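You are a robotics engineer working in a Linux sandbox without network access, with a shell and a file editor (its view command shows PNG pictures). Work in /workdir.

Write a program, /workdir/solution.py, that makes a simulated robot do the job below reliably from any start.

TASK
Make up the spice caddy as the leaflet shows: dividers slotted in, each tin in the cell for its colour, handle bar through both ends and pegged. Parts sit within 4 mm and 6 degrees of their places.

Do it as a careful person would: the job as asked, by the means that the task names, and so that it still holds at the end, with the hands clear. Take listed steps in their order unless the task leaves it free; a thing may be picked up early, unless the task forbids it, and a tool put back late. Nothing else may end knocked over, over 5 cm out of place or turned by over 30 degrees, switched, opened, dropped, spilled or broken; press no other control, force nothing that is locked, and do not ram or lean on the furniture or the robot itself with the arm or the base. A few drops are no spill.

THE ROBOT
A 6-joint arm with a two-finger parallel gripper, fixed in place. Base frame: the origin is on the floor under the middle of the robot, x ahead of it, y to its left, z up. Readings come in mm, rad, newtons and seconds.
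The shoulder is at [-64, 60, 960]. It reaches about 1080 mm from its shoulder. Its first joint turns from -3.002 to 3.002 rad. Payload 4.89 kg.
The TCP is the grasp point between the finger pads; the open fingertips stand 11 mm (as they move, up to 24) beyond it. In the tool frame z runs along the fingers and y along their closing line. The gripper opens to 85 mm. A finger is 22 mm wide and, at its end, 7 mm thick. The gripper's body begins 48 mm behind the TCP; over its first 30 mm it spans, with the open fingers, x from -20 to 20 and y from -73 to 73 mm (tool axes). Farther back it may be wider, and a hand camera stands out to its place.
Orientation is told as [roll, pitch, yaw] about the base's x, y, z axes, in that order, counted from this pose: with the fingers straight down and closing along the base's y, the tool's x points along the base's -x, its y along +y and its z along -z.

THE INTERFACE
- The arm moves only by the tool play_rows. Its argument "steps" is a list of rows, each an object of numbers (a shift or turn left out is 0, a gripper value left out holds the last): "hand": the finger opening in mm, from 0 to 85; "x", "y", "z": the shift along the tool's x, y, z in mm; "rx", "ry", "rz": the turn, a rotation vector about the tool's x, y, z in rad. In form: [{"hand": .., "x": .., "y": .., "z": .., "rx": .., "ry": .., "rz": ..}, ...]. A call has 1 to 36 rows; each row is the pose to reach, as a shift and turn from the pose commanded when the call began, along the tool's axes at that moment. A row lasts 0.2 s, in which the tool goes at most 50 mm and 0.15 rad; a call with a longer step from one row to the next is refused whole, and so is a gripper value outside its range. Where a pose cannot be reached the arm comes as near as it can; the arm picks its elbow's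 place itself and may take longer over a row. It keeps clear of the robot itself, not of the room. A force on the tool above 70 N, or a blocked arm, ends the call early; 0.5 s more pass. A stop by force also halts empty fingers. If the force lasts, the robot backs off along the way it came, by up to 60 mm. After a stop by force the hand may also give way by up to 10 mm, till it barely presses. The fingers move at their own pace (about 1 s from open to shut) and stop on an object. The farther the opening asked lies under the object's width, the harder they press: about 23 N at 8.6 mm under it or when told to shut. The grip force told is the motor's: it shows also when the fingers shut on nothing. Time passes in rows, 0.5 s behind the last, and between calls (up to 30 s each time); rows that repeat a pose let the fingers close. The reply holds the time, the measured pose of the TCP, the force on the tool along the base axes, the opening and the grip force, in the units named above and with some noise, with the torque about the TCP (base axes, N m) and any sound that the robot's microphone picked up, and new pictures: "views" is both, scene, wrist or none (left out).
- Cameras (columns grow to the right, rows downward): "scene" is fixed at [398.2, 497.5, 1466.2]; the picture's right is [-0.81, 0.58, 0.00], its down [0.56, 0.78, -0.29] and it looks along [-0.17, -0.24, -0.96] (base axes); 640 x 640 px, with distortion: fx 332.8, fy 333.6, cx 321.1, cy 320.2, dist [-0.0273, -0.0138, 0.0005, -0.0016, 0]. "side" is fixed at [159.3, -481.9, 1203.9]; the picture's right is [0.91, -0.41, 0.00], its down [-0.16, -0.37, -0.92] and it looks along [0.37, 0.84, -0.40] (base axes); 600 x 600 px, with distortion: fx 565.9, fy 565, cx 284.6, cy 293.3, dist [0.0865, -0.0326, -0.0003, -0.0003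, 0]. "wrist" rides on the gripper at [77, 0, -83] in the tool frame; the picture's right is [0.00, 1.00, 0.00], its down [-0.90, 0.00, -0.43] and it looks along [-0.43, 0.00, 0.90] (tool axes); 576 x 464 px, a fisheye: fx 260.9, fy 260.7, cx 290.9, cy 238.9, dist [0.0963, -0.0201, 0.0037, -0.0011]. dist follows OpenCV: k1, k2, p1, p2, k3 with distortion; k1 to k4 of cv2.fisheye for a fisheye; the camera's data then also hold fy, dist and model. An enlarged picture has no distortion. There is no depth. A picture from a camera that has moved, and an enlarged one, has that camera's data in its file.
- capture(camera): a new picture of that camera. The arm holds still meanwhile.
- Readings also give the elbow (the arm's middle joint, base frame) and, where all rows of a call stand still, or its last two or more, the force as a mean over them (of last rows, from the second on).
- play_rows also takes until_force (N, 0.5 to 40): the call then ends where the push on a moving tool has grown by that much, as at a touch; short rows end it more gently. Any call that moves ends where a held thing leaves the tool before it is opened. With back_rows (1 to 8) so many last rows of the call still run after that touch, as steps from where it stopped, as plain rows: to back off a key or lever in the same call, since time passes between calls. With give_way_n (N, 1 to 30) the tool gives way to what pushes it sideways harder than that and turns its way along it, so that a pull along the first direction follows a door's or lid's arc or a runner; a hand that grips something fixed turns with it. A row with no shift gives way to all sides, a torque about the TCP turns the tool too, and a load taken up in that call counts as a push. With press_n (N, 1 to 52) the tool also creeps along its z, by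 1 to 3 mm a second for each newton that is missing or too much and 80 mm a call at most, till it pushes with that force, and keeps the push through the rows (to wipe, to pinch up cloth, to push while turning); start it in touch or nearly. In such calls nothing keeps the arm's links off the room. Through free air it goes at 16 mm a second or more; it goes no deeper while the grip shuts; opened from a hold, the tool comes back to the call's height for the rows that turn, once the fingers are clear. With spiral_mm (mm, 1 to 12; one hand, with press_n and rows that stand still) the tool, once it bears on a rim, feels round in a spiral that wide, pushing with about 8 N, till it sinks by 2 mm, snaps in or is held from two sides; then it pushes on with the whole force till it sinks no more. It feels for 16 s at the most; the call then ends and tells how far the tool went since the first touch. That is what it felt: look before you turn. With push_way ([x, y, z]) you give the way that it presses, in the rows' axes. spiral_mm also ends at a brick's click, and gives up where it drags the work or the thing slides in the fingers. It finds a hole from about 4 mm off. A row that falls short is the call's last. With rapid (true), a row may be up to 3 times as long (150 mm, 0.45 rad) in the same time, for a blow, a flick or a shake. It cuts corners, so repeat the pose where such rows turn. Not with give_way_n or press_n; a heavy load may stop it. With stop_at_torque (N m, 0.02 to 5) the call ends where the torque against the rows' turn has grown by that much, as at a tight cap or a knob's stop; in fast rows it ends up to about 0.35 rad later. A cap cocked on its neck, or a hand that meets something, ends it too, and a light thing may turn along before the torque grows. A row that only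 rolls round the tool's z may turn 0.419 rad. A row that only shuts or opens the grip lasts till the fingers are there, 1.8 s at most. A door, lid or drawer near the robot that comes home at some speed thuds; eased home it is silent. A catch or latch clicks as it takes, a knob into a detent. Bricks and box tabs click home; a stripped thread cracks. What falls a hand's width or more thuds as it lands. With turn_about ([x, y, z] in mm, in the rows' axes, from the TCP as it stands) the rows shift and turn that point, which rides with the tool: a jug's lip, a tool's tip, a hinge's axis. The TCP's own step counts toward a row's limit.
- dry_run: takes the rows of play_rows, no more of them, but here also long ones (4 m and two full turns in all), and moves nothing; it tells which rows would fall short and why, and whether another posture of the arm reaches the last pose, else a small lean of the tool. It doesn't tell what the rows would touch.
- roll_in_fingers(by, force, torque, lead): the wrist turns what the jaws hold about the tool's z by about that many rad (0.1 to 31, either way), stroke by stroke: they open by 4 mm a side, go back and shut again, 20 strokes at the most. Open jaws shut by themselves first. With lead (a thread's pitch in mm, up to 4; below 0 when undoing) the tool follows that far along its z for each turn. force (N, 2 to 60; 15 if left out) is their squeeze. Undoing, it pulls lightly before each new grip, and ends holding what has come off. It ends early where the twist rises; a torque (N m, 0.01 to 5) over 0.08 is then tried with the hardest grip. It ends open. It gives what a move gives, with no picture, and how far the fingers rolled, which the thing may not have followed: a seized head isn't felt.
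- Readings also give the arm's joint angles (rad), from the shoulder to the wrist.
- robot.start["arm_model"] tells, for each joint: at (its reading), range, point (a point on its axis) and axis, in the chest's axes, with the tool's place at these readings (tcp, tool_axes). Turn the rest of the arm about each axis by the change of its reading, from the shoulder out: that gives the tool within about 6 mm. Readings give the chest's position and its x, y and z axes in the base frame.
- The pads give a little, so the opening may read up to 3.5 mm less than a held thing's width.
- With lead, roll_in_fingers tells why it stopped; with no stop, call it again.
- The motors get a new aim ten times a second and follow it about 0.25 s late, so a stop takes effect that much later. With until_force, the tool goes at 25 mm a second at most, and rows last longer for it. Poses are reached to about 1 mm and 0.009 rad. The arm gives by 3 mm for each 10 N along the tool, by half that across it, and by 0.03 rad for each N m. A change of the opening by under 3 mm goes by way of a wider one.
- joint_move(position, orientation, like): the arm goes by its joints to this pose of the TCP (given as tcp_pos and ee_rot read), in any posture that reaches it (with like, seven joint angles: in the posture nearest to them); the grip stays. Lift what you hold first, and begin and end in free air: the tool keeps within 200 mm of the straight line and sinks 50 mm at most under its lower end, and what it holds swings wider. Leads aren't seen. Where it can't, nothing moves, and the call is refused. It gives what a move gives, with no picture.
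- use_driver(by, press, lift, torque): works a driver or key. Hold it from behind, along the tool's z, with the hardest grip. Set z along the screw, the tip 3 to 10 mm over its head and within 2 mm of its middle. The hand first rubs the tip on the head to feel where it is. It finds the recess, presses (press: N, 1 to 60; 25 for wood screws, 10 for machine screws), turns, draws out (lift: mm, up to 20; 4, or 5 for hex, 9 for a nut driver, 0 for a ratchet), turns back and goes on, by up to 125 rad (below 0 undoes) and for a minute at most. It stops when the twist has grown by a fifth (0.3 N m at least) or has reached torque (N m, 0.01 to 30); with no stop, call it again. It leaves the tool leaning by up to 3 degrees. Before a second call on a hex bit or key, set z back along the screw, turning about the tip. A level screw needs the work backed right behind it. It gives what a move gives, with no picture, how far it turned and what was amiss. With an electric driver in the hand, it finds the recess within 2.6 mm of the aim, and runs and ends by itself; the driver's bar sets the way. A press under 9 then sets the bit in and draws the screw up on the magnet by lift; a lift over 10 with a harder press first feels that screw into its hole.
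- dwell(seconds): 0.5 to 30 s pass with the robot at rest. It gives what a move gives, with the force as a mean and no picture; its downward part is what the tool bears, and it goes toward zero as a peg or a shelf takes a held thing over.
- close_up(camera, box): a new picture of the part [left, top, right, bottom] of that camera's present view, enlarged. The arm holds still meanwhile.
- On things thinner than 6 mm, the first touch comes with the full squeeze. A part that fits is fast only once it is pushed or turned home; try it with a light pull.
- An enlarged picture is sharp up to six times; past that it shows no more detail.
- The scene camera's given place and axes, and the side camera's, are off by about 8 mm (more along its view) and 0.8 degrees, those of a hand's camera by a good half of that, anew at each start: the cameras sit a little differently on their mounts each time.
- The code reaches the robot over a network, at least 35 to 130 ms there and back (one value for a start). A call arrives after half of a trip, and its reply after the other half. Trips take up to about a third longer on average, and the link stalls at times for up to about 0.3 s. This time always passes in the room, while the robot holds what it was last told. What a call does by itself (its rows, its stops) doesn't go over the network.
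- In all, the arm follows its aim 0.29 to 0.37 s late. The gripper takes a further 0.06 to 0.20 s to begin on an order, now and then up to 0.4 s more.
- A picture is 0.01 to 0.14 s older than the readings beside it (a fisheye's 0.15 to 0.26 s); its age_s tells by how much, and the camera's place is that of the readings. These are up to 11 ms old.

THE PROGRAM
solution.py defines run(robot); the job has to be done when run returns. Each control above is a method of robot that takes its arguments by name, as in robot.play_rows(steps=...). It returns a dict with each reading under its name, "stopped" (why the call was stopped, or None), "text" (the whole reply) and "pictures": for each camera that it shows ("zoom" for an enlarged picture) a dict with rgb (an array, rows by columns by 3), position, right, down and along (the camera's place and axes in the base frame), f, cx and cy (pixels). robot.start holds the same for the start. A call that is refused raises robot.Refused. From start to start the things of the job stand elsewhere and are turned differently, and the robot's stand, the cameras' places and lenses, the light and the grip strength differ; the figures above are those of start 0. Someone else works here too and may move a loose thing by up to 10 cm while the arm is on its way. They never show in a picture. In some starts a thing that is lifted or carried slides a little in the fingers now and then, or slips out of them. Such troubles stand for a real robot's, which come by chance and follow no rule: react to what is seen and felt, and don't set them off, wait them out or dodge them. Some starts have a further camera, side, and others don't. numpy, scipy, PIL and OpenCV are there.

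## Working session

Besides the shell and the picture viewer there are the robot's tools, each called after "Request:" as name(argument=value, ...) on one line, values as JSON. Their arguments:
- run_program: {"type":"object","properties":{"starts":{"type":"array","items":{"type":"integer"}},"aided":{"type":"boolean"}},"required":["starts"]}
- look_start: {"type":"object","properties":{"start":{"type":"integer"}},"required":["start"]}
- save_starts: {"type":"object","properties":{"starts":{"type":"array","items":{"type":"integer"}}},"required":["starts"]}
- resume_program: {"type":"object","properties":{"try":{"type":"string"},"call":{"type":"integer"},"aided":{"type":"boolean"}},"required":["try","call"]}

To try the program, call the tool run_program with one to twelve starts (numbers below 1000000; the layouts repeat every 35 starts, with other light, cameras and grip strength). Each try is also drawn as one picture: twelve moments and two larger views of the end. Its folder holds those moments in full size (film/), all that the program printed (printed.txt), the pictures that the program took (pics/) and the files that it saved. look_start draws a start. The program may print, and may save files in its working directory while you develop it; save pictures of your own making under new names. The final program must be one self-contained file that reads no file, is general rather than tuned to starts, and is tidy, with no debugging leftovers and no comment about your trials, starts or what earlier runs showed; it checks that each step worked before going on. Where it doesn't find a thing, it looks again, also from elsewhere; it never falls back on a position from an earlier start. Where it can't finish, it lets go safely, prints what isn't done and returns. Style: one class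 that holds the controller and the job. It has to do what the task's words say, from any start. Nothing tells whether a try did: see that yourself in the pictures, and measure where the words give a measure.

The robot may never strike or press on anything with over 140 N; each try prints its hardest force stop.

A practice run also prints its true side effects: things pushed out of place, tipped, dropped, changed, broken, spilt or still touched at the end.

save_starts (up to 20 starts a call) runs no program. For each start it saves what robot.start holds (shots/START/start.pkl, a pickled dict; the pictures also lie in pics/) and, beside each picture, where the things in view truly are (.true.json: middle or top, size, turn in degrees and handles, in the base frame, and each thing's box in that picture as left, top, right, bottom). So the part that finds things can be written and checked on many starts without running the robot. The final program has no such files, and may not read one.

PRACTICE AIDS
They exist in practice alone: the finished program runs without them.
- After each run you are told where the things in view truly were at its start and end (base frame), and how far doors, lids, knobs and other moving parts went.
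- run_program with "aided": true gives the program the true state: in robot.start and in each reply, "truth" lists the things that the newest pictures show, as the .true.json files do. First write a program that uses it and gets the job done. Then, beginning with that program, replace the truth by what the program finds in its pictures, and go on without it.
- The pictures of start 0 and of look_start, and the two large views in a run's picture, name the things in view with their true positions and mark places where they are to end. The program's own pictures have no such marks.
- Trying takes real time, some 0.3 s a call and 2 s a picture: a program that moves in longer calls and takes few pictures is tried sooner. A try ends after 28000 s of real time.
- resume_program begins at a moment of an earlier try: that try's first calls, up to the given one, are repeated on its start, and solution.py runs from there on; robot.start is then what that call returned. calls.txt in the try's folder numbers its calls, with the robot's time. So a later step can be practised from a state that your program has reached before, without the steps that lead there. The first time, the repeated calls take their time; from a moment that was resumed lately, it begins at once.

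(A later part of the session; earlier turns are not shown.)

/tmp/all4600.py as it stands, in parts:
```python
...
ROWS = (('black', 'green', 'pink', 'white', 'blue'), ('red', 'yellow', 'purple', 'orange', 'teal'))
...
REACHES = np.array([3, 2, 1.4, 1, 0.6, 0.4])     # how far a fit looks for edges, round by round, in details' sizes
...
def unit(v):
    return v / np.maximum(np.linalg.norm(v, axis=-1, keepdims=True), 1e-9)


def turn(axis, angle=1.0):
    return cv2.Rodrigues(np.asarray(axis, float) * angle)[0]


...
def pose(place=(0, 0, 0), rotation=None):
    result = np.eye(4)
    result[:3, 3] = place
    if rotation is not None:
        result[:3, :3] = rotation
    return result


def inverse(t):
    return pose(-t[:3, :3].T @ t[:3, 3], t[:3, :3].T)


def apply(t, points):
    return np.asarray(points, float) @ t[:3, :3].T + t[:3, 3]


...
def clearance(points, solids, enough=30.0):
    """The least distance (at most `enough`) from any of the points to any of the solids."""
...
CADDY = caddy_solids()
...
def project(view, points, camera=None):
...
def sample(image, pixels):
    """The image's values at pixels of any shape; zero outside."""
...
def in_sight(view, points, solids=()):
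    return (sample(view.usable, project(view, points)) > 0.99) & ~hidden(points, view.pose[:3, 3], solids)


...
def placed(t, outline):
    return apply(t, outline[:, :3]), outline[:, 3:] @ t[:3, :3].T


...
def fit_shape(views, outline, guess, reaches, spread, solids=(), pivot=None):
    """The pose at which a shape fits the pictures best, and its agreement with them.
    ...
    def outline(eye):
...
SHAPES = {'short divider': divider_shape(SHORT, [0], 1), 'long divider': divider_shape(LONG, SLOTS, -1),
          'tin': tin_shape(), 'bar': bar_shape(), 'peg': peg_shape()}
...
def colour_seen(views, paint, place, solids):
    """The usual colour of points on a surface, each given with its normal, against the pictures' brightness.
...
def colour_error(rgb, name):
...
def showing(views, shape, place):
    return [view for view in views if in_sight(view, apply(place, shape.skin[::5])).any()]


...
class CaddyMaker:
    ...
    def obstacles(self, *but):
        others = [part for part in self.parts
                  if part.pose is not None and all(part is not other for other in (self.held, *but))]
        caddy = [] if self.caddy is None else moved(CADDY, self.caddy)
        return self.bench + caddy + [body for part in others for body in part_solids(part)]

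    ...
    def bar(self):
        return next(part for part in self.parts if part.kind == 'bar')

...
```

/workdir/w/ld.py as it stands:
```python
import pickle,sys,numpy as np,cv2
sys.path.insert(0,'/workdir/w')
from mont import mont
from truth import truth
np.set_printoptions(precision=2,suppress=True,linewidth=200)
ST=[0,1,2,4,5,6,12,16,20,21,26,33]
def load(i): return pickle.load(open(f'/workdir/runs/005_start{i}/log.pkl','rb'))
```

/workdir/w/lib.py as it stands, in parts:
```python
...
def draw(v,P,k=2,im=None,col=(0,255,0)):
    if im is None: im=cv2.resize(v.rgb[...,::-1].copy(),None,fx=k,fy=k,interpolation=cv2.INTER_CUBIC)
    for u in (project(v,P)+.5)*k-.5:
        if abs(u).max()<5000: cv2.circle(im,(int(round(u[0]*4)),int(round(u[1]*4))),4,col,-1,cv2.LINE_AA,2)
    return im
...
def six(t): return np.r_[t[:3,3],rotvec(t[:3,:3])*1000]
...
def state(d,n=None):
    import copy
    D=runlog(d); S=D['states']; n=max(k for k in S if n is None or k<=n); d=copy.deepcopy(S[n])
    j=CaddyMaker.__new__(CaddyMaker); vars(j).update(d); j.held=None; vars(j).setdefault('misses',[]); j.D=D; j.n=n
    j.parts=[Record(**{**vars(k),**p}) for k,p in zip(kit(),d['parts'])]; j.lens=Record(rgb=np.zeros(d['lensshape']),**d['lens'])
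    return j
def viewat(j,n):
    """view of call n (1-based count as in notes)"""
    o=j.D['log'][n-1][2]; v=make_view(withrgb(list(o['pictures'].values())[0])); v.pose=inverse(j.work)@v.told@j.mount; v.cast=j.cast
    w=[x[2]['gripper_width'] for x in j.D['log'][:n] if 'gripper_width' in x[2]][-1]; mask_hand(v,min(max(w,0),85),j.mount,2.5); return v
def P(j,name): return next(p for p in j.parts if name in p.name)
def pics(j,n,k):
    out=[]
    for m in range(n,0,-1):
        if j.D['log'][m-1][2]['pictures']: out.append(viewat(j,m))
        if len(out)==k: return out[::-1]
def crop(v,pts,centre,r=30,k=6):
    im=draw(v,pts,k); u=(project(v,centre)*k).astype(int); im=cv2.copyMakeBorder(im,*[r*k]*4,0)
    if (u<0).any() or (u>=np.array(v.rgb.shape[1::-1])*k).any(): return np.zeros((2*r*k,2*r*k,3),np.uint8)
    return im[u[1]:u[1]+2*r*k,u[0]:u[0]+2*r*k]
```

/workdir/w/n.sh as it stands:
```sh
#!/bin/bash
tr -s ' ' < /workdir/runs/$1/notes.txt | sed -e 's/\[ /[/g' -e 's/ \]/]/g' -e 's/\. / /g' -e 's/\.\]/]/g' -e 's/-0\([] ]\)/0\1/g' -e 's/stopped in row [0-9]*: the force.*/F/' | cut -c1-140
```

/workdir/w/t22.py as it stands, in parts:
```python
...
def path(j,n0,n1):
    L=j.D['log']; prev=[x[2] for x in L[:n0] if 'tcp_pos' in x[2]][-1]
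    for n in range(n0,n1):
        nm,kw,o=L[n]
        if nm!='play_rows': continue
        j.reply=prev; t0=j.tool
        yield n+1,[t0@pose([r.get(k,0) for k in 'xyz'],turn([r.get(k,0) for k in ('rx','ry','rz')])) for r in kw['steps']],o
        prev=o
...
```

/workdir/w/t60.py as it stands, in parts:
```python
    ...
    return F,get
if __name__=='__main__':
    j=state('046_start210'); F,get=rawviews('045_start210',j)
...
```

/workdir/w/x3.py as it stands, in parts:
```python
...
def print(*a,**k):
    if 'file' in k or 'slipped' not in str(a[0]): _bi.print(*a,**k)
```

Request:
run_program(starts=[245,250,218,219,220,222,224,230])

```text
start 245: the program ran to its end; ended at 911 s after 444 calls; force stops 0; side effects: none; picture: runs/050_start245/film.png
truly, at the start (base frame, mm): short divider middle [430.0, 602.0, 768.0], turned 0.0 degrees; short divider middle [430.0, 648.0, 768.0], turned 0.0 degrees; short divider middle [430.0, 158.0, 768.0], turned 0.0 degrees; short divider middle [430.0, 112.0, 768.0], turned 0.0 degrees; long divider middle [440.0, 380.0, 768.0], turned -90.0 degrees; black spice tin middle [622.0, 768.0, 780.0], turned 169.0 degrees; green spice tin middle [386.0, -46.0, 761.0], turned 6.0 degrees; pink spice tin middle [647.0, 583.0, 790.0], turned 30.0 degrees; white spice tin middle [670.0, -7.0, 780.0], turned 172.0 degrees; blue spice tin middle [639.0, 150.0, 790.0], turned -97.0 degrees; red spice tin middle [455.0, -11.0, 780.0], turned 133.0 degrees; yellow spice tin middle [741.0, 682.0, 780.0], turned -48.0 degrees; purple spice tin middle [715.0, 97.0, 780.0], turned 94.0 degrees; orange spice tin middle [334.0, 722.0, 780.0], turned -105.0 degrees; teal spice tin middle [673.0, 433.0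, 790.0], turned -88.0 degrees; handle bar middle [340.0, 369.0, 748.0], turned 87.0 degrees
truly, at the end (base frame, mm): short divider middle [560.0, 409.0, 786.0], turned 0.0 degrees; short divider middle [560.0, 467.0, 786.0], turned -180.0 degrees; short divider middle [559.0, 351.0, 786.0], turned 0.0 degrees; short divider middle [559.0, 293.0, 786.0], turned 0.0 degrees; long divider middle [559.0, 379.0, 786.0], turned -90.0 degrees; black spice tin middle [590.0, 496.0, 808.0], turned -161.0 degrees; green spice tin middle [590.0, 438.0, 808.0], turned -159.0 degrees; pink spice tin middle [590.0, 380.0, 808.0], turned 66.0 degrees; white spice tin middle [590.0, 322.0, 808.0], turned -128.0 degrees; blue spice tin middle [590.0, 264.0, 808.0], turned 7.0 degrees; red spice tin middle [529.0, 496.0, 808.0], turned -143.0 degrees; yellow spice tin middle [530.0, 438.0, 808.0], turned -42.0 degrees; purple spice tin middle [531.0, 379.0, 808.0], turned 149.0 degrees; orange spice tin middle [532.0, 321.0, 808.0], turned -118.0 degrees; teal spice tin middle [530.0, 264.0, 808.0], turned -173.0 degrees; handle bar middle [560.0, 381.0, 889.0], turned -90.0 degrees
blue tin: it is no longer where it was
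The caddy is made up.
calls 444 real 1170 cpu 176

start 250: the program ran to its end; ended at 1071 s after 488 calls; force stops 0; side effects: none; picture: runs/050_start250/film.png
truly, at the start (base frame, mm): short divider middle [630.0, -48.0, 768.0], turned 0.0 degrees; short divider middle [630.0, -2.0, 768.0], turned 0.0 degrees; short divider middle [630.0, -492.0, 768.0], turned 0.0 degrees; short divider middle [630.0, -538.0, 768.0], turned 0.0 degrees; long divider middle [640.0, -270.0, 768.0], turned -90.0 degrees; black spice tin middle [760.0, -44.0, 790.0], turned -82.0 degrees; green spice tin middle [949.0, -574.0, 761.0], turned 87.0 degrees; pink spice tin middle [924.0, 61.0, 780.0], turned -177.0 degrees; white spice tin middle [530.0, -343.0, 780.0], turned 107.0 degrees; blue spice tin middle [840.0, -686.0, 762.0], turned -176.0 degrees; red spice tin middle [647.0, -677.0, 780.0], turned 164.0 degrees; yellow spice tin middle [529.0, 55.0, 780.0], turned 24.0 degrees; purple spice tin middle [773.0, -494.0, 790.0], turned 99.0 degrees; orange spice tin middle [633.0, 162.0, 762.0], turned -178.0 degrees; teal spice tin middle [797.0, 48.0, 790.0], turned 129.0 degrees; handle bar middle [588.0, -270.0, 768.0], turned -90.0 degrees
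truly, at the end (base frame, mm): short divider middle [760.0, -241.0, 786.0], turned 0.0 degrees; short divider middle [761.0, -183.0, 786.0], turned 180.0 degrees; short divider middle [760.0, -299.0, 786.0], turned 0.0 degrees; short divider middle [761.0, -357.0, 786.0], turned 0.0 degrees; long divider middle [761.0, -270.0, 786.0], turned -90.0 degrees; black spice tin middle [790.0, -154.0, 808.0], turned -112.0 degrees; green spice tin middle [791.0, -210.0, 808.0], turned 83.0 degrees; pink spice tin middle [790.0, -269.0, 808.0], turned 142.0 degrees; white spice tin middle [790.0, -329.0, 808.0], turned 107.0 degrees; blue spice tin middle [791.0, -387.0, 808.0], turned 134.0 degrees; red spice tin middle [730.0, -154.0, 808.0], turned -76.0 degrees; yellow spice tin middle [731.0, -211.0, 808.0], turned -12.0 degrees; purple spice tin middle [730.0, -270.0, 808.0], turned 93.0 degrees; orange spice tin middle [731.0, -328.0, 808.0], turned -107.0 degrees; teal spice tin middle [729.0, -385.0, 808.0], turned 75.0 degrees; handle bar middle [761.0, -269.0, 889.0], turned 90.0 degrees
The caddy is made up.
calls 488 real 1314 cpu 232

start 218: the program ran to its end; ended at 1076 s after 499 calls; force stops 0; side effects: none; picture: runs/050_start218/film.png
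truly, at the start (base frame, mm): short divider middle [630.0, 52.0, 768.0], turned 0.0 degrees; short divider middle [630.0, 98.0, 768.0], turned 0.0 degrees; short divider middle [630.0, -392.0, 768.0], turned 0.0 degrees; short divider middle [630.0, -438.0, 768.0], turned 0.0 degrees; long divider middle [640.0, -170.0, 768.0], turned -90.0 degrees; black spice tin middle [927.0, 81.0, 780.0], turned -103.0 degrees; green spice tin middle [777.0, -513.0, 790.0], turned -66.0 degrees; pink spice tin middle [840.0, 48.0, 790.0], turned -85.0 degrees; white spice tin middle [516.0, -490.0, 780.0], turned -14.0 degrees; blue spice tin middle [944.0, -445.0, 780.0], turned 8.0 degrees; red spice tin middle [830.0, -420.0, 790.0], turned -98.0 degrees; yellow spice tin middle [514.0, 96.0, 780.0], turned 174.0 degrees; purple spice tin middle [615.0, -559.0, 780.0], turned 157.0 degrees; orange spice tin middle [750.0, 225.0, 780.0], turned -95.0 degrees; teal spice tin middle [697.0, 156.0, 790.0], turned 67.0 degrees; handle bar middle [588.0, -170.0, 768.0], turned -90.0 degrees
truly, at the end (base frame, mm): short divider middle [760.0, -141.0, 786.0], turned 0.0 degrees; short divider middle [760.0, -83.0, 786.0], turned 0.0 degrees; short divider middle [760.0, -257.0, 786.0], turned 0.0 degrees; short divider middle [760.0, -199.0, 786.0], turned 0.0 degrees; long divider middle [761.0, -170.0, 786.0], turned -90.0 degrees; black spice tin middle [791.0, -54.0, 808.0], turned 90.0 degrees; green spice tin middle [791.0, -112.0, 808.0], turned -72.0 degrees; pink spice tin middle [791.0, -170.0, 808.0], turned -127.0 degrees; white spice tin middle [790.0, -229.0, 808.0], turned -2.0 degrees; blue spice tin middle [790.0, -286.0, 808.0], turned -33.0 degrees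; red spice tin middle [730.0, -54.0, 808.0], turned -2.0 degrees; yellow spice tin middle [731.0, -113.0, 808.0], turned 132.0 degrees; purple spice tin middle [730.0, -170.0, 808.0], turned 163.0 degrees; orange spice tin middle [731.0, -228.0, 808.0], turned -149.0 degrees; teal spice tin middle [730.0, -286.0, 808.0], turned 7.0 degrees; handle bar middle [759.0, -170.0, 889.0], turned 90.0 degrees
short divider 2: it slipped out of the fingers
short divider 2: it slipped out of the fingers
black tin: it slipped out of the fingers
pink tin: it is no longer where it was
The caddy is made up.
calls 499 real 1297 cpu 247

start 219: the program ran to its end; ended at 460 s after 181 calls; force stops 0; side effects: none; picture: runs/050_start219/film.png
truly, at the start (base frame, mm): short divider middle [580.0, 552.0, 768.0], turned 0.0 degrees; short divider middle [580.0, 598.0, 768.0], turned 0.0 degrees; short divider middle [580.0, 108.0, 768.0], turned 0.0 degrees; short divider middle [580.0, 62.0, 768.0], turned 0.0 degrees; long divider middle [590.0, 330.0, 768.0], turned -90.0 degrees; black spice tin middle [868.0, 660.0, 780.0], turned -17.0 degrees; green spice tin middle [879.0, -5.0, 780.0], turned -32.0 degrees; pink spice tin middle [468.0, 753.0, 762.0], turned 32.0 degrees; white spice tin middle [717.0, 42.0, 790.0], turned 46.0 degrees; blue spice tin middle [760.0, 121.0, 790.0], turned 38.0 degrees; red spice tin middle [478.0, -27.0, 780.0], turned -24.0 degrees; yellow spice tin middle [745.0, 548.0, 790.0], turned -168.0 degrees; purple spice tin middle [792.0, -8.0, 790.0], turned -89.0 degrees; orange spice tin middle [468.0, 626.0, 780.0], turned 24.0 degrees; teal spice tin middle [731.0, 732.0, 780.0], turned -122.0 degrees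; handle bar middle [538.0, 330.0, 768.0], turned -90.0 degrees
truly, at the end (base frame, mm): short divider middle [709.0, 359.0, 786.0], turned 0.0 degrees; short divider middle [710.0, 417.0, 786.0], turned 0.0 degrees; short divider middle [709.0, 301.0, 786.0], turned 0.0 degrees; short divider middle [709.0, 244.0, 786.0], turned 0.0 degrees; long divider middle [711.0, 333.0, 822.0], turned -70.0 degrees; black spice tin middle [868.0, 660.0, 780.0], turned -17.0 degrees; green spice tin middle [879.0, -5.0, 780.0], turned -32.0 degrees; pink spice tin middle [468.0, 753.0, 762.0], turned 32.0 degrees; white spice tin middle [717.0, 42.0, 790.0], turned 46.0 degrees; blue spice tin middle [760.0, 121.0, 790.0], turned 38.0 degrees; red spice tin middle [478.0, -27.0, 780.0], turned -24.0 degrees; yellow spice tin middle [745.0, 548.0, 790.0], turned -168.0 degrees; purple spice tin middle [792.0, -8.0, 790.0], turned -89.0 degrees; orange spice tin middle [468.0, 626.0, 780.0], turned 24.0 degrees; teal spice tin middle [731.0, 732.0, 780.0], turned -122.0 degrees; handle bar middle [538.0, 330.0, 768.0], turned -90.0 degrees
long divider: it slipped out of the fingers
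long divider: no way to take it was found
long divider: no way to take it was found
long divider: no way to take it was found
Stopped: the step with the long divider could not be finished
Not in place: long divider, black tin, green tin, pink tin, white tin, blue tin, red tin, yellow tin, purple tin, orange tin, teal tin, handle bar, right peg, left peg
calls 181 real 821 cpu 192

start 220: the program ran to its end; ended at 1900 s after 799 calls; force stops 0; side effects: none; picture: runs/050_start220/film.png
truly, at the start (base frame, mm): short divider middle [430.0, 552.0, 768.0], turned 0.0 degrees; short divider middle [430.0, 598.0, 768.0], turned 0.0 degrees; short divider middle [430.0, 108.0, 768.0], turned 0.0 degrees; short divider middle [430.0, 62.0, 768.0], turned 0.0 degrees; long divider middle [440.0, 330.0, 768.0], turned -90.0 degrees; black spice tin middle [331.0, 703.0, 780.0], turned -175.0 degrees; green spice tin middle [503.0, -77.0, 780.0], turned -102.0 degrees; pink spice tin middle [567.0, 736.0, 780.0], turned -128.0 degrees; white spice tin middle [655.0, -89.0, 761.0], turned 0.0 degrees; blue spice tin middle [431.0, -26.0, 790.0], turned 95.0 degrees; red spice tin middle [638.0, 89.0, 790.0], turned -103.0 degrees; yellow spice tin middle [324.0, 517.0, 780.0], turned 96.0 degrees; purple spice tin middle [345.0, -60.0, 780.0], turned 130.0 degrees; orange spice tin middle [623.0, 624.0, 790.0], turned -95.0 degrees; teal spice tin middle [765.0, 683.0, 762.0], turned 85.0 degrees; handle bar middle [388.0, 330.0, 768.0], turned -90.0 degrees
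truly, at the end (base frame, mm): short divider middle [560.0, 359.0, 786.0], turned 0.0 degrees; short divider middle [560.0, 417.0, 786.0], turned 0.0 degrees; short divider middle [560.0, 301.0, 786.0], turned 0.0 degrees; short divider middle [560.0, 243.0, 786.0], turned 0.0 degrees; long divider middle [560.0, 330.0, 786.0], turned -90.0 degrees; black spice tin middle [590.0, 446.0, 808.0], turned -145.0 degrees; green spice tin middle [591.0, 389.0, 808.0], turned -31.0 degrees; pink spice tin middle [590.0, 330.0, 808.0], turned -163.0 degrees; white spice tin middle [590.0, 274.0, 808.0], turned 47.0 degrees; blue spice tin middle [590.0, 214.0, 808.0], turned -163.0 degrees; red spice tin middle [531.0, 446.0, 808.0], turned -40.0 degrees; yellow spice tin middle [530.0, 389.0, 808.0], turned 97.0 degrees; purple spice tin middle [531.0, 330.0, 808.0], turned -145.0 degrees; orange spice tin middle [531.0, 273.0, 808.0], turned -83.0 degrees; teal spice tin middle [531.0, 214.0, 808.0], turned -164.0 degrees; handle bar middle [560.0, 330.0, 889.0], turned 90.0 degrees
pink tin: it slipped out of the fingers
right peg: it did not go in
right peg: it slipped out of the fingers
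right peg: it slipped out of the fingers
right peg: it slipped out of the fingers
right peg: it slipped out of the fingers
right peg: it is not where it was put
right peg: no way to take it was found
left peg: no way to take it was found
right peg: no way to take it was found
left peg: no way to take it was found
right peg: no way to take it was found
left peg: no way to take it was found
Stopped: the step with the peg could not be finished
Not in place: right peg, left peg
calls 799 real 2208 cpu 457

start 222: the program ran to its end; ended at 1061 s after 491 calls; force stops 0; side effects: none; picture: runs/050_start222/film.png
truly, at the start (base frame, mm): short divider middle [630.0, 52.0, 768.0], turned 0.0 degrees; short divider middle [630.0, 98.0, 768.0], turned 0.0 degrees; short divider middle [630.0, -392.0, 768.0], turned 0.0 degrees; short divider middle [630.0, -438.0, 768.0], turned 0.0 degrees; long divider middle [640.0, -170.0, 768.0], turned -90.0 degrees; black spice tin middle [703.0, 248.0, 762.0], turned -9.0 degrees; green spice tin middle [874.0, -205.0, 790.0], turned -92.0 degrees; pink spice tin middle [855.0, 92.0, 790.0], turned 10.0 degrees; white spice tin middle [521.0, -443.0, 780.0], turned -90.0 degrees; blue spice tin middle [940.0, -488.0, 780.0], turned -153.0 degrees; red spice tin middle [815.0, -381.0, 790.0], turned 137.0 degrees; yellow spice tin middle [788.0, 260.0, 762.0], turned -178.0 degrees; purple spice tin middle [763.0, -562.0, 780.0], turned -167.0 degrees; orange spice tin middle [510.0, 144.0, 780.0], turned -165.0 degrees; teal spice tin middle [845.0, 246.0, 762.0], turned -178.0 degrees; handle bar middle [588.0, -170.0, 768.0], turned -90.0 degrees
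truly, at the end (base frame, mm): short divider middle [759.0, -141.0, 786.0], turned 0.0 degrees; short divider middle [760.0, -257.0, 786.0], turned -180.0 degrees; short divider middle [760.0, -83.0, 786.0], turned 0.0 degrees; short divider middle [759.0, -199.0, 786.0], turned 0.0 degrees; long divider middle [759.0, -169.0, 786.0], turned -90.0 degrees; black spice tin middle [790.0, -53.0, 808.0], turned -7.0 degrees; green spice tin middle [790.0, -112.0, 808.0], turned -116.0 degrees; pink spice tin middle [791.0, -170.0, 808.0], turned -38.0 degrees; white spice tin middle [790.0, -229.0, 808.0], turned -83.0 degrees; blue spice tin middle [790.0, -287.0, 808.0], turned 159.0 degrees; red spice tin middle [730.0, -53.0, 808.0], turned -79.0 degrees; yellow spice tin middle [731.0, -111.0, 808.0], turned -166.0 degrees; purple spice tin middle [731.0, -169.0, 808.0], turned -71.0 degrees; orange spice tin middle [730.0, -229.0, 808.0], turned 147.0 degrees; teal spice tin middle [729.0, -286.0, 808.0], turned -5.0 degrees; handle bar middle [759.0, -171.0, 889.0], turned 90.0 degrees
short divider 4: it slipped out of the fingers
right peg: it slipped out of the fingers
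The caddy is made up.
calls 491 real 1294 cpu 219

start 224: the program ran to its end; ended at 910 s after 454 calls; force stops 0; side effects: none; picture: runs/050_start224/film.png
truly, at the start (base frame, mm): short divider middle [430.0, 652.0, 768.0], turned 0.0 degrees; short divider middle [430.0, 698.0, 768.0], turned 0.0 degrees; short divider middle [430.0, 208.0, 768.0], turned 0.0 degrees; short divider middle [430.0, 162.0, 768.0], turned 0.0 degrees; long divider middle [440.0, 430.0, 768.0], turned -90.0 degrees; black spice tin middle [564.0, 753.0, 790.0], turned 152.0 degrees; green spice tin middle [469.0, 111.0, 790.0], turned -58.0 degrees; pink spice tin middle [641.0, 866.0, 761.0], turned 172.0 degrees; white spice tin middle [328.0, 93.0, 780.0], turned -68.0 degrees; blue spice tin middle [482.0, 20.0, 780.0], turned 56.0 degrees; red spice tin middle [638.0, 153.0, 790.0], turned -2.0 degrees; yellow spice tin middle [747.0, 707.0, 780.0], turned -128.0 degrees; purple spice tin middle [681.0, 85.0, 790.0], turned -41.0 degrees; orange spice tin middle [491.0, 850.0, 780.0], turned 91.0 degrees; teal spice tin middle [570.0, 660.0, 790.0], turned -104.0 degrees; handle bar middle [325.0, 382.0, 748.0], turned -97.0 degrees
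truly, at the end (base frame, mm): short divider middle [560.0, 343.0, 786.0], turned -180.0 degrees; short divider middle [560.0, 517.0, 786.0], turned 0.0 degrees; short divider middle [560.0, 459.0, 786.0], turned 0.0 degrees; short divider middle [560.0, 401.0, 786.0], turned 0.0 degrees; long divider middle [559.0, 431.0, 786.0], turned -90.0 degrees; black spice tin middle [590.0, 546.0, 808.0], turned -177.0 degrees; green spice tin middle [590.0, 489.0, 808.0], turned -4.0 degrees; pink spice tin middle [589.0, 430.0, 808.0], turned 137.0 degrees; white spice tin middle [591.0, 371.0, 808.0], turned -14.0 degrees; blue spice tin middle [590.0, 315.0, 808.0], turned 152.0 degrees; red spice tin middle [531.0, 546.0, 808.0], turned 55.0 degrees; yellow spice tin middle [531.0, 488.0, 808.0], turned -118.0 degrees; purple spice tin middle [530.0, 431.0, 808.0], turned 14.0 degrees; orange spice tin middle [530.0, 372.0, 808.0], turned 84.0 degrees; teal spice tin middle [530.0, 313.0, 808.0], turned 154.0 degrees; handle bar middle [559.0, 430.0, 889.0], turned -90.0 degrees
The caddy is made up.
calls 454 real 1147 cpu 169

start 230: the program ran to its end; ended at 2121 s after 753 calls; force stops 0; side effects: none; picture: runs/050_start230/film.png
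truly, at the start (base frame, mm): short divider middle [624.0, -197.0, 768.0], turned -45.0 degrees; short divider middle [656.0, -164.0, 768.0], turned -45.0 degrees; short divider middle [310.0, -511.0, 768.0], turned -45.0 degrees; short divider middle [277.0, -543.0, 768.0], turned -45.0 degrees; long divider middle [474.0, -361.0, 768.0], turned -135.0 degrees; black spice tin middle [877.0, -300.0, 790.0], turned 166.0 degrees; green spice tin middle [507.0, -754.0, 780.0], turned -167.0 degrees; pink spice tin middle [815.0, -257.0, 790.0], turned -3.0 degrees; white spice tin middle [197.0, -544.0, 790.0], turned 32.0 degrees; blue spice tin middle [140.0, -578.0, 780.0], turned 141.0 degrees; red spice tin middle [260.0, -730.0, 780.0], turned -131.0 degrees; yellow spice tin middle [684.0, -78.0, 790.0], turned 123.0 degrees; purple spice tin middle [453.0, -665.0, 790.0], turned 59.0 degrees; orange spice tin middle [816.0, -115.0, 761.0], turned -48.0 degrees; teal spice tin middle [866.0, -189.0, 780.0], turned -64.0 degrees; handle bar middle [407.0, -278.0, 754.0], turned 56.0 degrees
truly, at the end (base frame, mm): short divider middle [579.0, -426.0, 786.0], turned -45.0 degrees; short divider middle [620.0, -384.0, 786.0], turned -45.0 degrees; short divider middle [538.0, -466.0, 786.0], turned -45.0 degrees; short divider middle [497.0, -507.0, 786.0], turned 135.0 degrees; long divider middle [558.0, -446.0, 786.0], turned -135.0 degrees; black spice tin middle [662.0, -385.0, 808.0], turned 70.0 degrees; green spice tin middle [507.0, -754.0, 780.0], turned -167.0 degrees; pink spice tin middle [580.0, -468.0, 808.0], turned -69.0 degrees; white spice tin middle [538.0, -508.0, 808.0], turned 31.0 degrees; blue spice tin middle [499.0, -549.0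, 808.0], turned -98.0 degrees; red spice tin middle [620.0, -342.0, 808.0], turned -28.0 degrees; yellow spice tin middle [578.0, -384.0, 808.0], turned 148.0 degrees; purple spice tin middle [536.0, -424.0, 808.0], turned 24.0 degrees; orange spice tin middle [496.0, -466.0, 808.0], turned 178.0 degrees; teal spice tin middle [620.0, -426.0, 808.0], turned -143.0 degrees; handle bar middle [407.0, -278.0, 754.0], turned 56.0 degrees
purple tin: it is no longer where it was
teal tin: it was not found
teal tin: it was not found
teal tin: it was not found
Stopped: the step with the tin could not be finished
Not in place: teal tin, handle bar, right peg, left peg
calls 753 real 2828 cpu 1212
```

```bash
cd /workdir/w; ./n.sh 050_start219 | grep -E 'long divider' | cut -c1-110 | sed -n '1,14p' | grep -v measure; echo; ./n.sh 050_start230 | grep -E 'found (green|teal|purple)|search' | cut -c1-90; echo; ./n.sh 050_start220 | grep -E 'peg|holes|spiral|seated. handle' | grep -vE 'measure|in hand|lose|grasp|search' | cut -c1-100 | head -44
```

```text
[51] found long divider [-120.1 0 18.6] [0 0 1] 0.79 0.16 1
[124] plan long divider 0.2 hold [0 0 23.3 0 0 0] 21 to 0 [-0.1 0.2 36.1]
[128] grasp long divider [-0.3 -0.2 0.3 2.3 -1.2 1.2] 4.7 [-0.1 0.3 0.1]
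[132] lose long divider it slipped out of the fingers
[132] TROUBLE long divider it slipped out of the fingers
[132] search long divider [0.1 2.1 177.1]
[144] found long divider [173.7 25.2 4.6] [-0.2 0 1] 0.73 0.05 1
[144] TROUBLE long divider no way to take it was found
[156] TROUBLE long divider no way to take it was found
[168] TROUBLE long divider no way to take it was found
<run_path>.Impasse: the step with the long divider could not be finished

[51] found green tin [35.7 399.1 29.7] [0 0 1] 0.86 0.31 9
[51] found purple tin [81 -230 40] [0 0 1] 0.88 0.13 9
[51] search teal tin None
[360] search purple tin [81.2 -229.8 39.8]
[366] found purple tin [6.9 -252 40.1] [0 0 1] 0.89 0.19 1
[410] search teal tin None
[524] search teal tin None
[638] search teal tin None

[51] found right peg [-262.5 -99 22] [0 0 1] 0.89 0.12 2
[51] found left peg [-99.3 378.1 22.1] [0 0 1] 0.9 0.06 2
[394] holes True
[419] seated? handle bar [0.7 0.3 -0.4] [-0.2 -0.1]
[431] seated? handle bar [0.7 0.3 -0.4] [-0.2 -0.1]
[431] seated? handle bar [2 0.2 -0.8] [-0.1 0.4]
[431] seated? handle bar [2 0.2 -0.8] [-0.1 0.4]
[439] seated? handle bar [-0.5 -0.5 -0.7] [-0.3 0.2]
[451] seated? handle bar [-0.5 -0.5 -0.7] [-0.3 0.2]
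[451] seated? handle bar [-0.6 -0.2 -0.7] [0 0]
[451] plan right peg 4.9 hold [-4 0 19.3 0 0 0] 30 to 0 [0.5 -171.2 156.4]
[465] spiral [-0.8 -3 -13.5]
[472] seated? right peg [-0.1 2.3 4.5] [-0.9 -0.8]
[472] seated? right peg [-0.1 2.3 4.5] [-0.9 -0.8]
[472] plan right peg 9.9 hold [-4 0 19.3 0 0 0] 30 to 0 [0.5 -172.3 155.9]
[486] spiral [-1.5 1.7 -26.9]
[493] seated? right peg [-0.5 5.4 -1.8] [0.1 -0.1]
[493] seated? right peg [-0.5 5.4 -1.8] [0.1 -0.1]
[493] plan right peg 14.8 hold [-3.8 0 18.9 0 -220 0] 30 to 0 [0 -172.9 156.1]
[508] spiral [0.4 1.6 -0.4]
[518] spiral [0.7 1.5 -0.3]
[528] spiral [0.8 0.4 -0.6]
[538] spiral [-0.3 0.4 -0.3]
[548] spiral [-0.4 0.3 -0.1]
[558] spiral [-2.7 -3.8 -16]
[567] TROUBLE right peg it did not go in
[573] plan right peg 14.3 hold [0 0 19.3 0 0 0] 30 to 0 [-0.1 -173.5 156.5]
[581] TROUBLE right peg it slipped out of the fingers
[593] found right peg [-96.3 380.9 22] [0 0 1] 0.85 0.05 1
[593] plan right peg 14.0 hold [-3.8 0 18.9 0 -220 0] 30 to 0 [0.2 -173.5 156.5]
[600] TROUBLE right peg it slipped out of the fingers
[606] found right peg [-69.9 372.2 -2] [1 -0.3 0] 0.87 0.05 1
[606] plan right peg 29.2 hold [-19.6 -1.2 -12 1405.2 -833.5 -833.5] 55.5 to 2 [-160 0 7]
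[614] TROUBLE right peg it slipped out of the fingers
[620] found right peg [-46.8 289.3 7.9] [-0.2 -1 0] 0.89 0.09 1
[620] plan right peg 29.1 hold [-19.3 0 0 0 -1570.8 0] 30 to 2 [-160 0 7]
[633] plan right peg 25.6 hold [-21 0 3.3 1534.7 0 -2741.2] 30 to 0 [0.3 -173.4 156.4]
[648] spiral [1.1 0.3 -2.3]
[661] TROUBLE right peg it slipped out of the fingers
[673] found right peg [30.9 -104.6 105.3] [1 0.1 0] 0.92 0.15 1
[673] plan right peg 28.6 hold [-19.8 0 8.5 0 -820.8 0] 30 to 1 [-150 -322 33]
[690] TROUBLE right peg it is not where it was put
[702] found right peg [-221.2 -253.9 -2.6] [0.9 -0.5 0] 0.94 0.08 1
[702] plan right peg 27.8 hold [-21 0 3.3 0 -1020.8 0] 30 to 0 [-0.2 -170.1 156.7]
```

```bash
cd /workdir/w; ./n.sh 050_start220 | awk -F'[][]' '$2>=451 && $2<=508' | grep -E 'measure handle|in hand|loose|guide|measure right' | cut -c1-100 | head -26; ./n.sh 050_start220 | awk -F'[][]' '$2>702' | grep -E 'seated. (r|l|h)[a-z]* (peg|bar)|spiral' | head -5; python3 - <<'E'
from lib import *
j=state('050_start220',451); T=[]
pcs=[m for m in range(452,494) if j.D['log'][m-1][2]['pictures']]; print(pcs)
p=P(j,'right peg')
for m in (pcs[3],pcs[5],pcs[7],pcs[-1]):
    v=viewat(j,m); pts=apply(j.bar.pose,j.bar.shape.outline(apply(inverse(j.bar.pose),v.pose[:3,3]))[:,:3])
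    T.append(cv2.resize(draw(v,pts,1),(400,400)))
cv2.imwrite('m.png',np.hstack(T))
E
```

```text
[451] measure handle bar [-0.4 -0.2 0] [-4.9 2.6 0.3] 0.97 6
[453] measure right peg [0.2 -0.2 0.1] [-0.4 0.5 -0.4] 0.8 1
[458] in hand right peg 0.52 slid [0 2] 0.57 13.8
[458] loose [0.9 0.1 -2 -0.1 23.4 0] 0.69 TAKEN 
[459] measure handle bar [0.4 -0.2 0] [0 0 0.1] 0.73 1
[460] guide [0.6 -0.3 0.6 -0.9 4.1 4.4] [0.6 0 -0.9] True
[461] in hand right peg 0.68 slid [-0.4 1.7] 0.49 13.8
[461] loose [0.1 0 -0.3 -0.2 6.1 0] 0.69 
[462] measure handle bar [-0.4 -0.9 0] [0 0 1] 0.83 1
[463] guide [1 -0.1 24.4 -1.5 4.7 6.3] [-0.4 0.2 0.1] False
[464] guide [1 -0.1 24 -1.5 4.7 6.3] [-0.1 0.5 0.5] False
[472] measure right peg [-0.4 1.2 4.7] [13.9 -16 -0.3] 0.54 3
[474] measure right peg [0.2 0 -0.1] [0.2 0.3 2.1] 0.85 1
[479] in hand right peg 0.38 slid [0.1 2] 0.6 13.9
[479] loose [-0.7 0.5 2.4 -0.4 17.9 -0.1] 0.62 SLID
[480] measure handle bar [-0.3 -0.8 0] [0 0 -1.3] 0.53 1
[481] guide [0 -0.4 0 0.7 -4.2 0.4] [0.1 0.3 -0.4] True
[482] in hand right peg 0.59 slid [-0.1 1.9] 0.47 13.9
[482] loose [-0.2 0 0.1 -0.1 1.6 0] 0.59 
[483] measure handle bar [0 0.1 0] [0 0 -0.5] 0.58 1
[484] guide [0.2 -0.5 26.2 -1.7 -6.1 0.3] [0 1 1.8] False
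[485] guide [0 -0.3 25.8 0.3 -4.1 0.3] [0.6 -0.3 0.7] False
[489] measure right peg [-0.6 3.9 0.2] [0.4 0.6 0] 0.85 1
[493] measure right peg [-0.6 4.7 -1.4] [2.1 1.4 0.4] 0.84 3
[495] measure right peg [0 0.1 0.1] [0 0.1 -0.2] 0.89 1
[500] in hand right peg 0.69 slid [0.3 1.9] 0.47 14.0
[717] spiral [0 -6.1 -17.5]
[728] spiral [-0.4 -4.6 -7.9]
[735] seated? right peg [2 -1.2 16.9] [1.4 0.5]
[735] seated? right peg [2 -1.2 16.9] [1.4 0.5]
[754] seated? right peg [-0.4 1.2 3.1] [-0.5 -0.1]
[453, 458, 459, 461, 462, 468, 470, 472, 474, 479, 480, 482, 483, 489, 491, 493]
```

View /workdir/w/m.png

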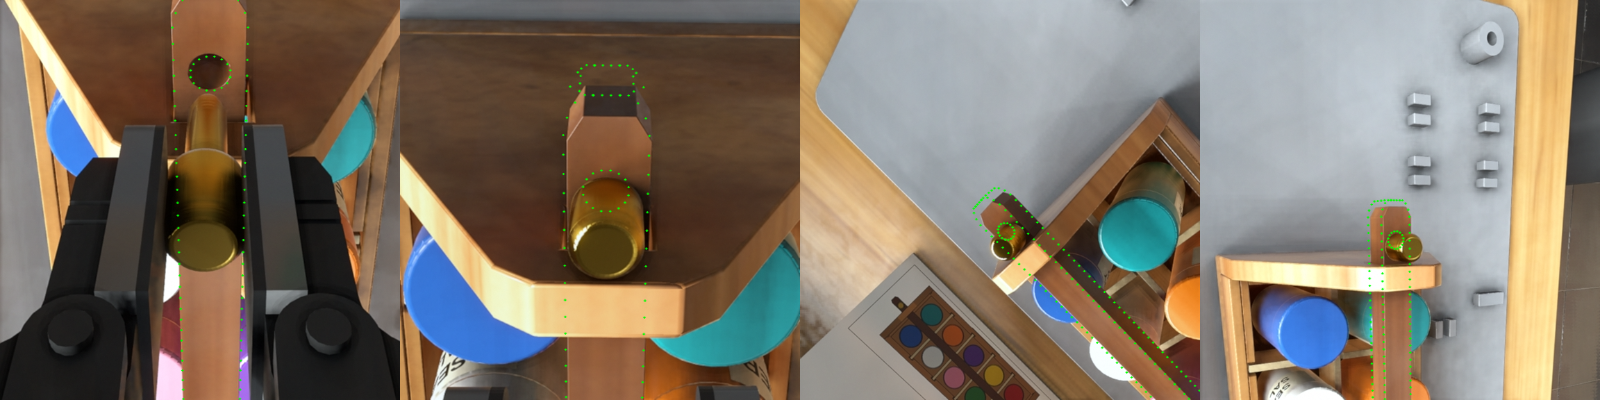

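```bash
cd /workdir/w; cat > t65.py <<'E'
from lib import *
import lib
lib.note=lambda *a:0
j=state('050_start230',51); V=pics(j,51,24); sh=SHAPES['tin']; T=[]
print('leaflet',j.bench[-1].corners[:2,:2].ravel(),'cast',j.cast*100)
for p in j.parts: p.pose=None
S=j.obstacles()
for name,b in (('green',(507,-754,780)),('teal',(866,-189,780))):
    pl=pose(apply(inverse(j.work),b)); seen=showing(V,sh,pl); pl,f=fit_shape(seen,sh.outline,pl,3*REACHES,[5,5,5,.03,.03,.03],S)
    rgb=colour_seen(seen,sh.paint,pl,S)
    print(name,pl[:3,3],round(f,2),'clear',round(clearance(apply(pl,sh.skin),S),1),rgb*100,[round(float(colour_error(rgb,c)),2) for c in('green','teal')],sum(in_sight(v,apply(pl,sh.skin),S).mean() for v in seen).round(1))
    T+=[crop(v,pl[None,:3,3],pl[:3,3],60,2) for v in (seen*3)[:3]]
cv2.imwrite('m.png',np.hstack(T))
j=state('044_start195',60); print('leaflet',j.bench[-1].corners[:2,:2].ravel())
j=state('050_start219',132); sh=SHAPES['long divider']; S=j.obstacles()
for n in (138,144):
    V=pics(j,n,3); pl=pose(apply(inverse(j.work),(711,333,822)),turn(Z,np.radians(110)))
    pl,f=fit_shape(V,sh.outline,pl,2.5*REACHES,[5,5,5,.03,.03,.03],S); rgb=colour_seen(V,sh.paint,pl,S)
    print(six(pl),f,clearance(apply(pl,sh.skin),S),colour_error(rgb,'birch'))
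E
python3 t65.py
```

```text
leaflet [ 153.2 -210.   153.2  210. ] cast [101.2 101.3  97.5]
green [ 181.9 -254.8   29.8] 0.84 clear 1.6 [23.  26.4 11.4] [0.35, 0.73] 5.4
teal [ 35.7 399.1  29.7] 0.86 clear 1.5 [23.8 30.3 23.2] [0.31, 0.45] 6.7
leaflet [ 153.2 -210.1  153.   209.9]
[   1.     3.    72.4   -1.2   -3.8 1913.2] 0.9164926931106472 0.3970751359789233 0.16196921503601341
[   1.1    2.8   73.3    1.6    0.6 1913.4] 0.7883720930232558 1.0231294817431333 0.16196921503601341
```

View /workdir/w/m.png

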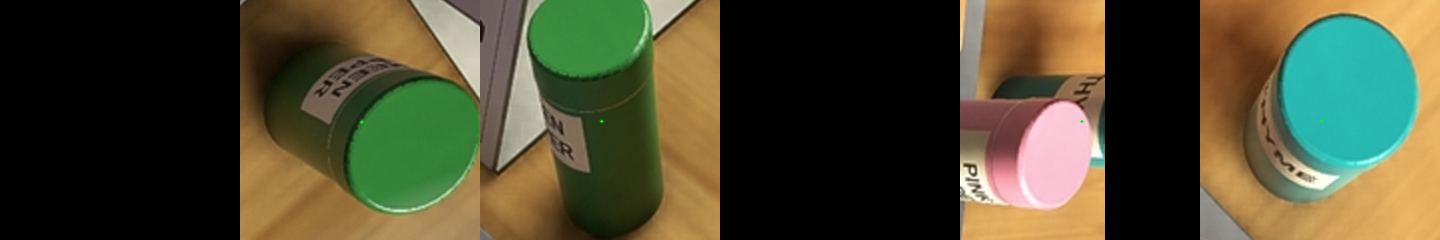

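```bash
cd /workdir/w; cat > t66.py <<'E'
from lib import *
import lib
from multiprocessing import Pool
lib.note=lambda *a:0
def one(r):
    try:
        j=state(r,60); V=pics(j,51,24)
        if j.n>60 or len(V)<24: return []
    except Exception as e:
        if r!='050_start230': return []
    if r=='050_start230':
        P(j,'teal').pose=P(j,'green').pose; P(j,'green').pose=pose((181.9,-254.8,29.8))
    out=[]; S=j.bench+CADDY
    for p in j.parts:
        if p.pose is None: continue
        rows=[]
        for k,v in enumerate(V):
            pts,nr=placed(p.pose,p.shape.paint); ok=(np.einsum('ij,ij->i',nr,unit(v.pose[:3,3]-pts))>.22)&in_sight(v,pts,S)
            if ok.any():
                rgb=sample(v.rgb,project(v,pts[ok])); rows.append(np.column_stack([rgb,rgb/(v.brightness*v.cast),nr[ok,2],np.full(ok.sum(),k),p.shape.paint[ok,5]]))
        if rows: out.append((r,p.colour,abs(p.pose[2,2])<.5,np.vstack(rows)))
    return out
if __name__=='__main__':
    R=sorted(os.path.basename(os.path.dirname(f)) for f in glob.glob('/workdir/runs/0*/log.pkl') if int(f.split('/')[3][:3])>=14)
    R=list({r.split('_')[1]:r for r in R}.values())
    D=sum(Pool(2).map(one,R,1),[]); pickle.dump(D,open('col.pkl','wb')); print(len(R),len({d[0] for d in D}),len(D))
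E
timeout 550 python3 t66.py; cat > t67.py <<'E'
from lib import *
D=[d for d in pickle.load(open('col.pkl','rb')) if d[1] in ROWS[0]+ROWS[1]]; N=ROWS[0]+ROWS[1]
OW=np.array([[.9,.85,.75]])
def est(R,lid,up):
    w=np.where(R[:,6]>.6,np.where(R[:,8]>.5,lid,up),1); ok=np.median(R[:,:3],1)<.85
    return np.median(np.vstack([OW,R[ok,3:6].repeat(w[ok],0),OW.repeat((R[:,:3].min(1)>.8).sum()//2,0)]),0)
def spot(rgb):
    h,s,l=cv2.cvtColor(np.float32(rgb).reshape(1,-1,3),cv2.COLOR_RGB2HSV)[0].T; c=s*np.minimum(1,l/.35)*np.exp(1j*np.radians(h)); return np.stack([c.real,c.imag,.3*np.log(l+.05)],-1)
if __name__=='__main__':
  items=[(d[0],d[1],d[2],d[3]) for d in D]+[(d[0],d[1],d[2],d[3][d[3][:,7]//3==g]) for d in D for g in range(8) if (d[3][:,7]//3==g).sum()>55]
  L=np.array([N.index(d[1]) for d in items]); print(len(D),len(items))
  for lid,up in ((1,1),(5,3),(10,4),(20,5),(40,10)):
    S=spot(np.array([est(d[3],lid,up) for d in items])); C=np.array([(np.percentile(S[L==k],5,0)+np.percentile(S[L==k],95,0))/2 for k in range(10)])
    E=cdist(S,C); own=E[np.arange(len(L)),L]; E[np.arange(len(L)),L]=9; m=E.min(1)-own
    print(lid,up,'own',np.percentile(own,[50,99,100])*100,'wrong',(m<0).sum(),'tight',(m<.08).sum(),{N[k]:int(((m<0)&(L==k)).sum()) for k in range(10) if ((m<0)&(L==k)).any()},[(items[i][1],int(items[i][2])) for i in np.argsort(-own)[:3]])
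    if lid==20: print({N[k]:(round(float(np.degrees(np.arctan2(c[1],c[0]))%360)),round(float(np.hypot(*c[:2])/min(1,(np.exp(c[2]/.3)-.05)/.35)),2),round(float(np.exp(c[2]/.3)-.05),2)) for k,c in enumerate(C)})
E
python3 t67.py
```

```text
87 79 1415
790 2279
1 1 own [11.6 39.4 84.6] wrong 78 tight 199 {'black': 3, 'pink': 15, 'white': 3, 'blue': 9, 'red': 5, 'yellow': 11, 'purple': 14, 'orange': 8, 'teal': 10} [('teal', 0), ('teal', 0), ('pink', 0)]
5 3 own [12.  34.4 72.9] wrong 60 tight 220 {'black': 1, 'green': 2, 'pink': 15, 'white': 3, 'blue': 5, 'red': 4, 'yellow': 11, 'purple': 8, 'orange': 7, 'teal': 4} [('blue', 0), ('blue', 0), ('yellow', 0)]
10 4 own [10.5 35.  79.9] wrong 73 tight 266 {'black': 5, 'green': 5, 'pink': 18, 'white': 3, 'blue': 2, 'red': 8, 'yellow': 11, 'purple': 5, 'orange': 11, 'teal': 5} [('blue', 0), ('purple', 0), ('yellow', 0)]
20 5 own [ 9.6 35.7 80.2] wrong 70 tight 249 {'black': 4, 'green': 1, 'pink': 16, 'white': 3, 'blue': 1, 'red': 14, 'yellow': 9, 'purple': 6, 'orange': 10, 'teal': 6} [('blue', 0), ('purple', 0), ('purple', 0)]
{'black': (339, 0.02, 0.31), 'green': (126, 0.49, 0.76), 'pink': (349, 0.28, 0.86), 'white': (31, 0.11, 0.83), 'blue': (219, 0.64, 0.95), 'red': (2, 0.65, 1.03), 'yellow': (46, 0.74, 0.81), 'purple': (267, 0.47, 0.86), 'orange': (31, 0.6, 1.04), 'teal': (180, 0.6, 0.67)}
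40 10 own [10.  34.8 78.7] wrong 87 tight 256 {'black': 5, 'green': 2, 'pink': 25, 'white': 4, 'blue': 2, 'red': 15, 'yellow': 10, 'purple': 5, 'orange': 13, 'teal': 6} [('blue', 0), ('purple', 0), ('purple', 0)]
```

```bash
cd /workdir/w; sed -i 's/        rows=\[\]/        rows=[]; S=j.obstacles(p)/' t66.py; timeout 400 python3 t66.py; cat > t68.py <<'E'
from t67 import *
items=[(d[0],d[1],d[2],d[3]) for d in D]+[(d[0],d[1],d[2],d[3][d[3][:,7]//3==g]) for d in D for g in range(8) if (d[3][:,7]//3==g).sum()>55]
L=np.array([N.index(d[1]) for d in items]); nD=len(D)
def est(R,lid,up,clip):
    w=np.where(R[:,6]>.6,np.where(R[:,8]>.5,lid,up),1); ok=np.median(R[:,:3],1)<.85; w=np.where(R[:,:3].max(1)<clip,w,1)
    return np.median(np.vstack([OW,R[ok,3:6].repeat(w[ok],0),OW.repeat((R[:,:3].min(1)>.8).sum()//2,0)]),0)
for a in ((1,1,1),(10,10,.8),(20,20,.8),(10,10,.9),(20,20,.9),(20,20,.97),(40,40,.9)):
    S=spot(np.array([est(d[3],*a) for d in items])); C=np.array([(np.percentile(S[L==k],3,0)+np.percentile(S[L==k],97,0))/2 for k in range(10)])
    E=cdist(S,C); own=E[np.arange(len(L)),L]; E[np.arange(len(L)),L]=9; m=E.min(1)-own
    print(a,'own',np.percentile(own,[50,99,100])*100,round(own[:nD].max(),2),'wrong',(m<0).sum(),(m[:nD]<0).sum(),'tight',(m<.08).sum(),*[N[k]+str(int(((m<0)&(L==k)).sum())) for k in range(10) if ((m<0)&(L==k)).any()],'|',*[items[i][1] for i in np.argsort(-own)[:3]])
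    if a==(20,20,.9): print({N[k]:(round(float(np.degrees(np.arctan2(c[1],c[0]))%360)),round(float(np.hypot(*c[:2])/min(1,(np.exp(c[2]/.3)-.05)/.35)),2),round(float(np.exp(c[2]/.3)-.05),2)) for k,c in enumerate(C)})
E
python3 t68.py
```

```text
87 79 1415
(1, 1, 1) own [11.3 29.6 59.2] 0.39 wrong 47 9 tight 156 black1 green3 pink10 white3 blue6 red4 yellow3 purple5 orange2 teal10 | yellow yellow blue
(10, 10, 0.8) own [12.  30.2 59.9] 0.35 wrong 42 13 tight 160 black3 green3 pink7 white3 blue6 red4 yellow4 purple4 orange3 teal5 | yellow yellow blue
(20, 20, 0.8) own [11.5 29.5 59.9] 0.35 wrong 42 9 tight 154 black4 green1 pink7 white3 blue6 red4 yellow4 purple4 orange3 teal6 | yellow yellow blue
(10, 10, 0.9) own [12.1 29.3 61. ] 0.35 wrong 42 9 tight 160 black3 green4 pink11 white3 blue5 red4 yellow4 purple1 orange3 teal4 | blue yellow yellow
(20, 20, 0.9) own [11.4 29.6 61.2] 0.35 wrong 51 11 tight 173 black4 green1 pink14 white5 blue4 red7 yellow5 purple3 orange3 teal5 | blue yellow yellow
{'black': (342, 0.03, 0.31), 'green': (124, 0.48, 0.74), 'pink': (353, 0.32, 0.82), 'white': (34, 0.13, 0.84), 'blue': (219, 0.59, 0.69), 'red': (6, 0.67, 0.72), 'yellow': (47, 0.72, 0.78), 'purple': (267, 0.44, 0.69), 'orange': (27, 0.7, 0.84), 'teal': (179, 0.58, 0.63)}
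(20, 20, 0.97) own [11.7 30.8 61.2] 0.35 wrong 53 12 tight 215 black4 green1 pink17 white5 blue4 red6 yellow4 purple2 orange5 teal5 | blue yellow yellow
(40, 40, 0.9) own [11.4 31.3 61. ] 0.54 wrong 48 14 tight 192 black5 green2 pink14 white6 blue4 red5 yellow5 purple1 orange3 teal3 | blue orange yellow
```

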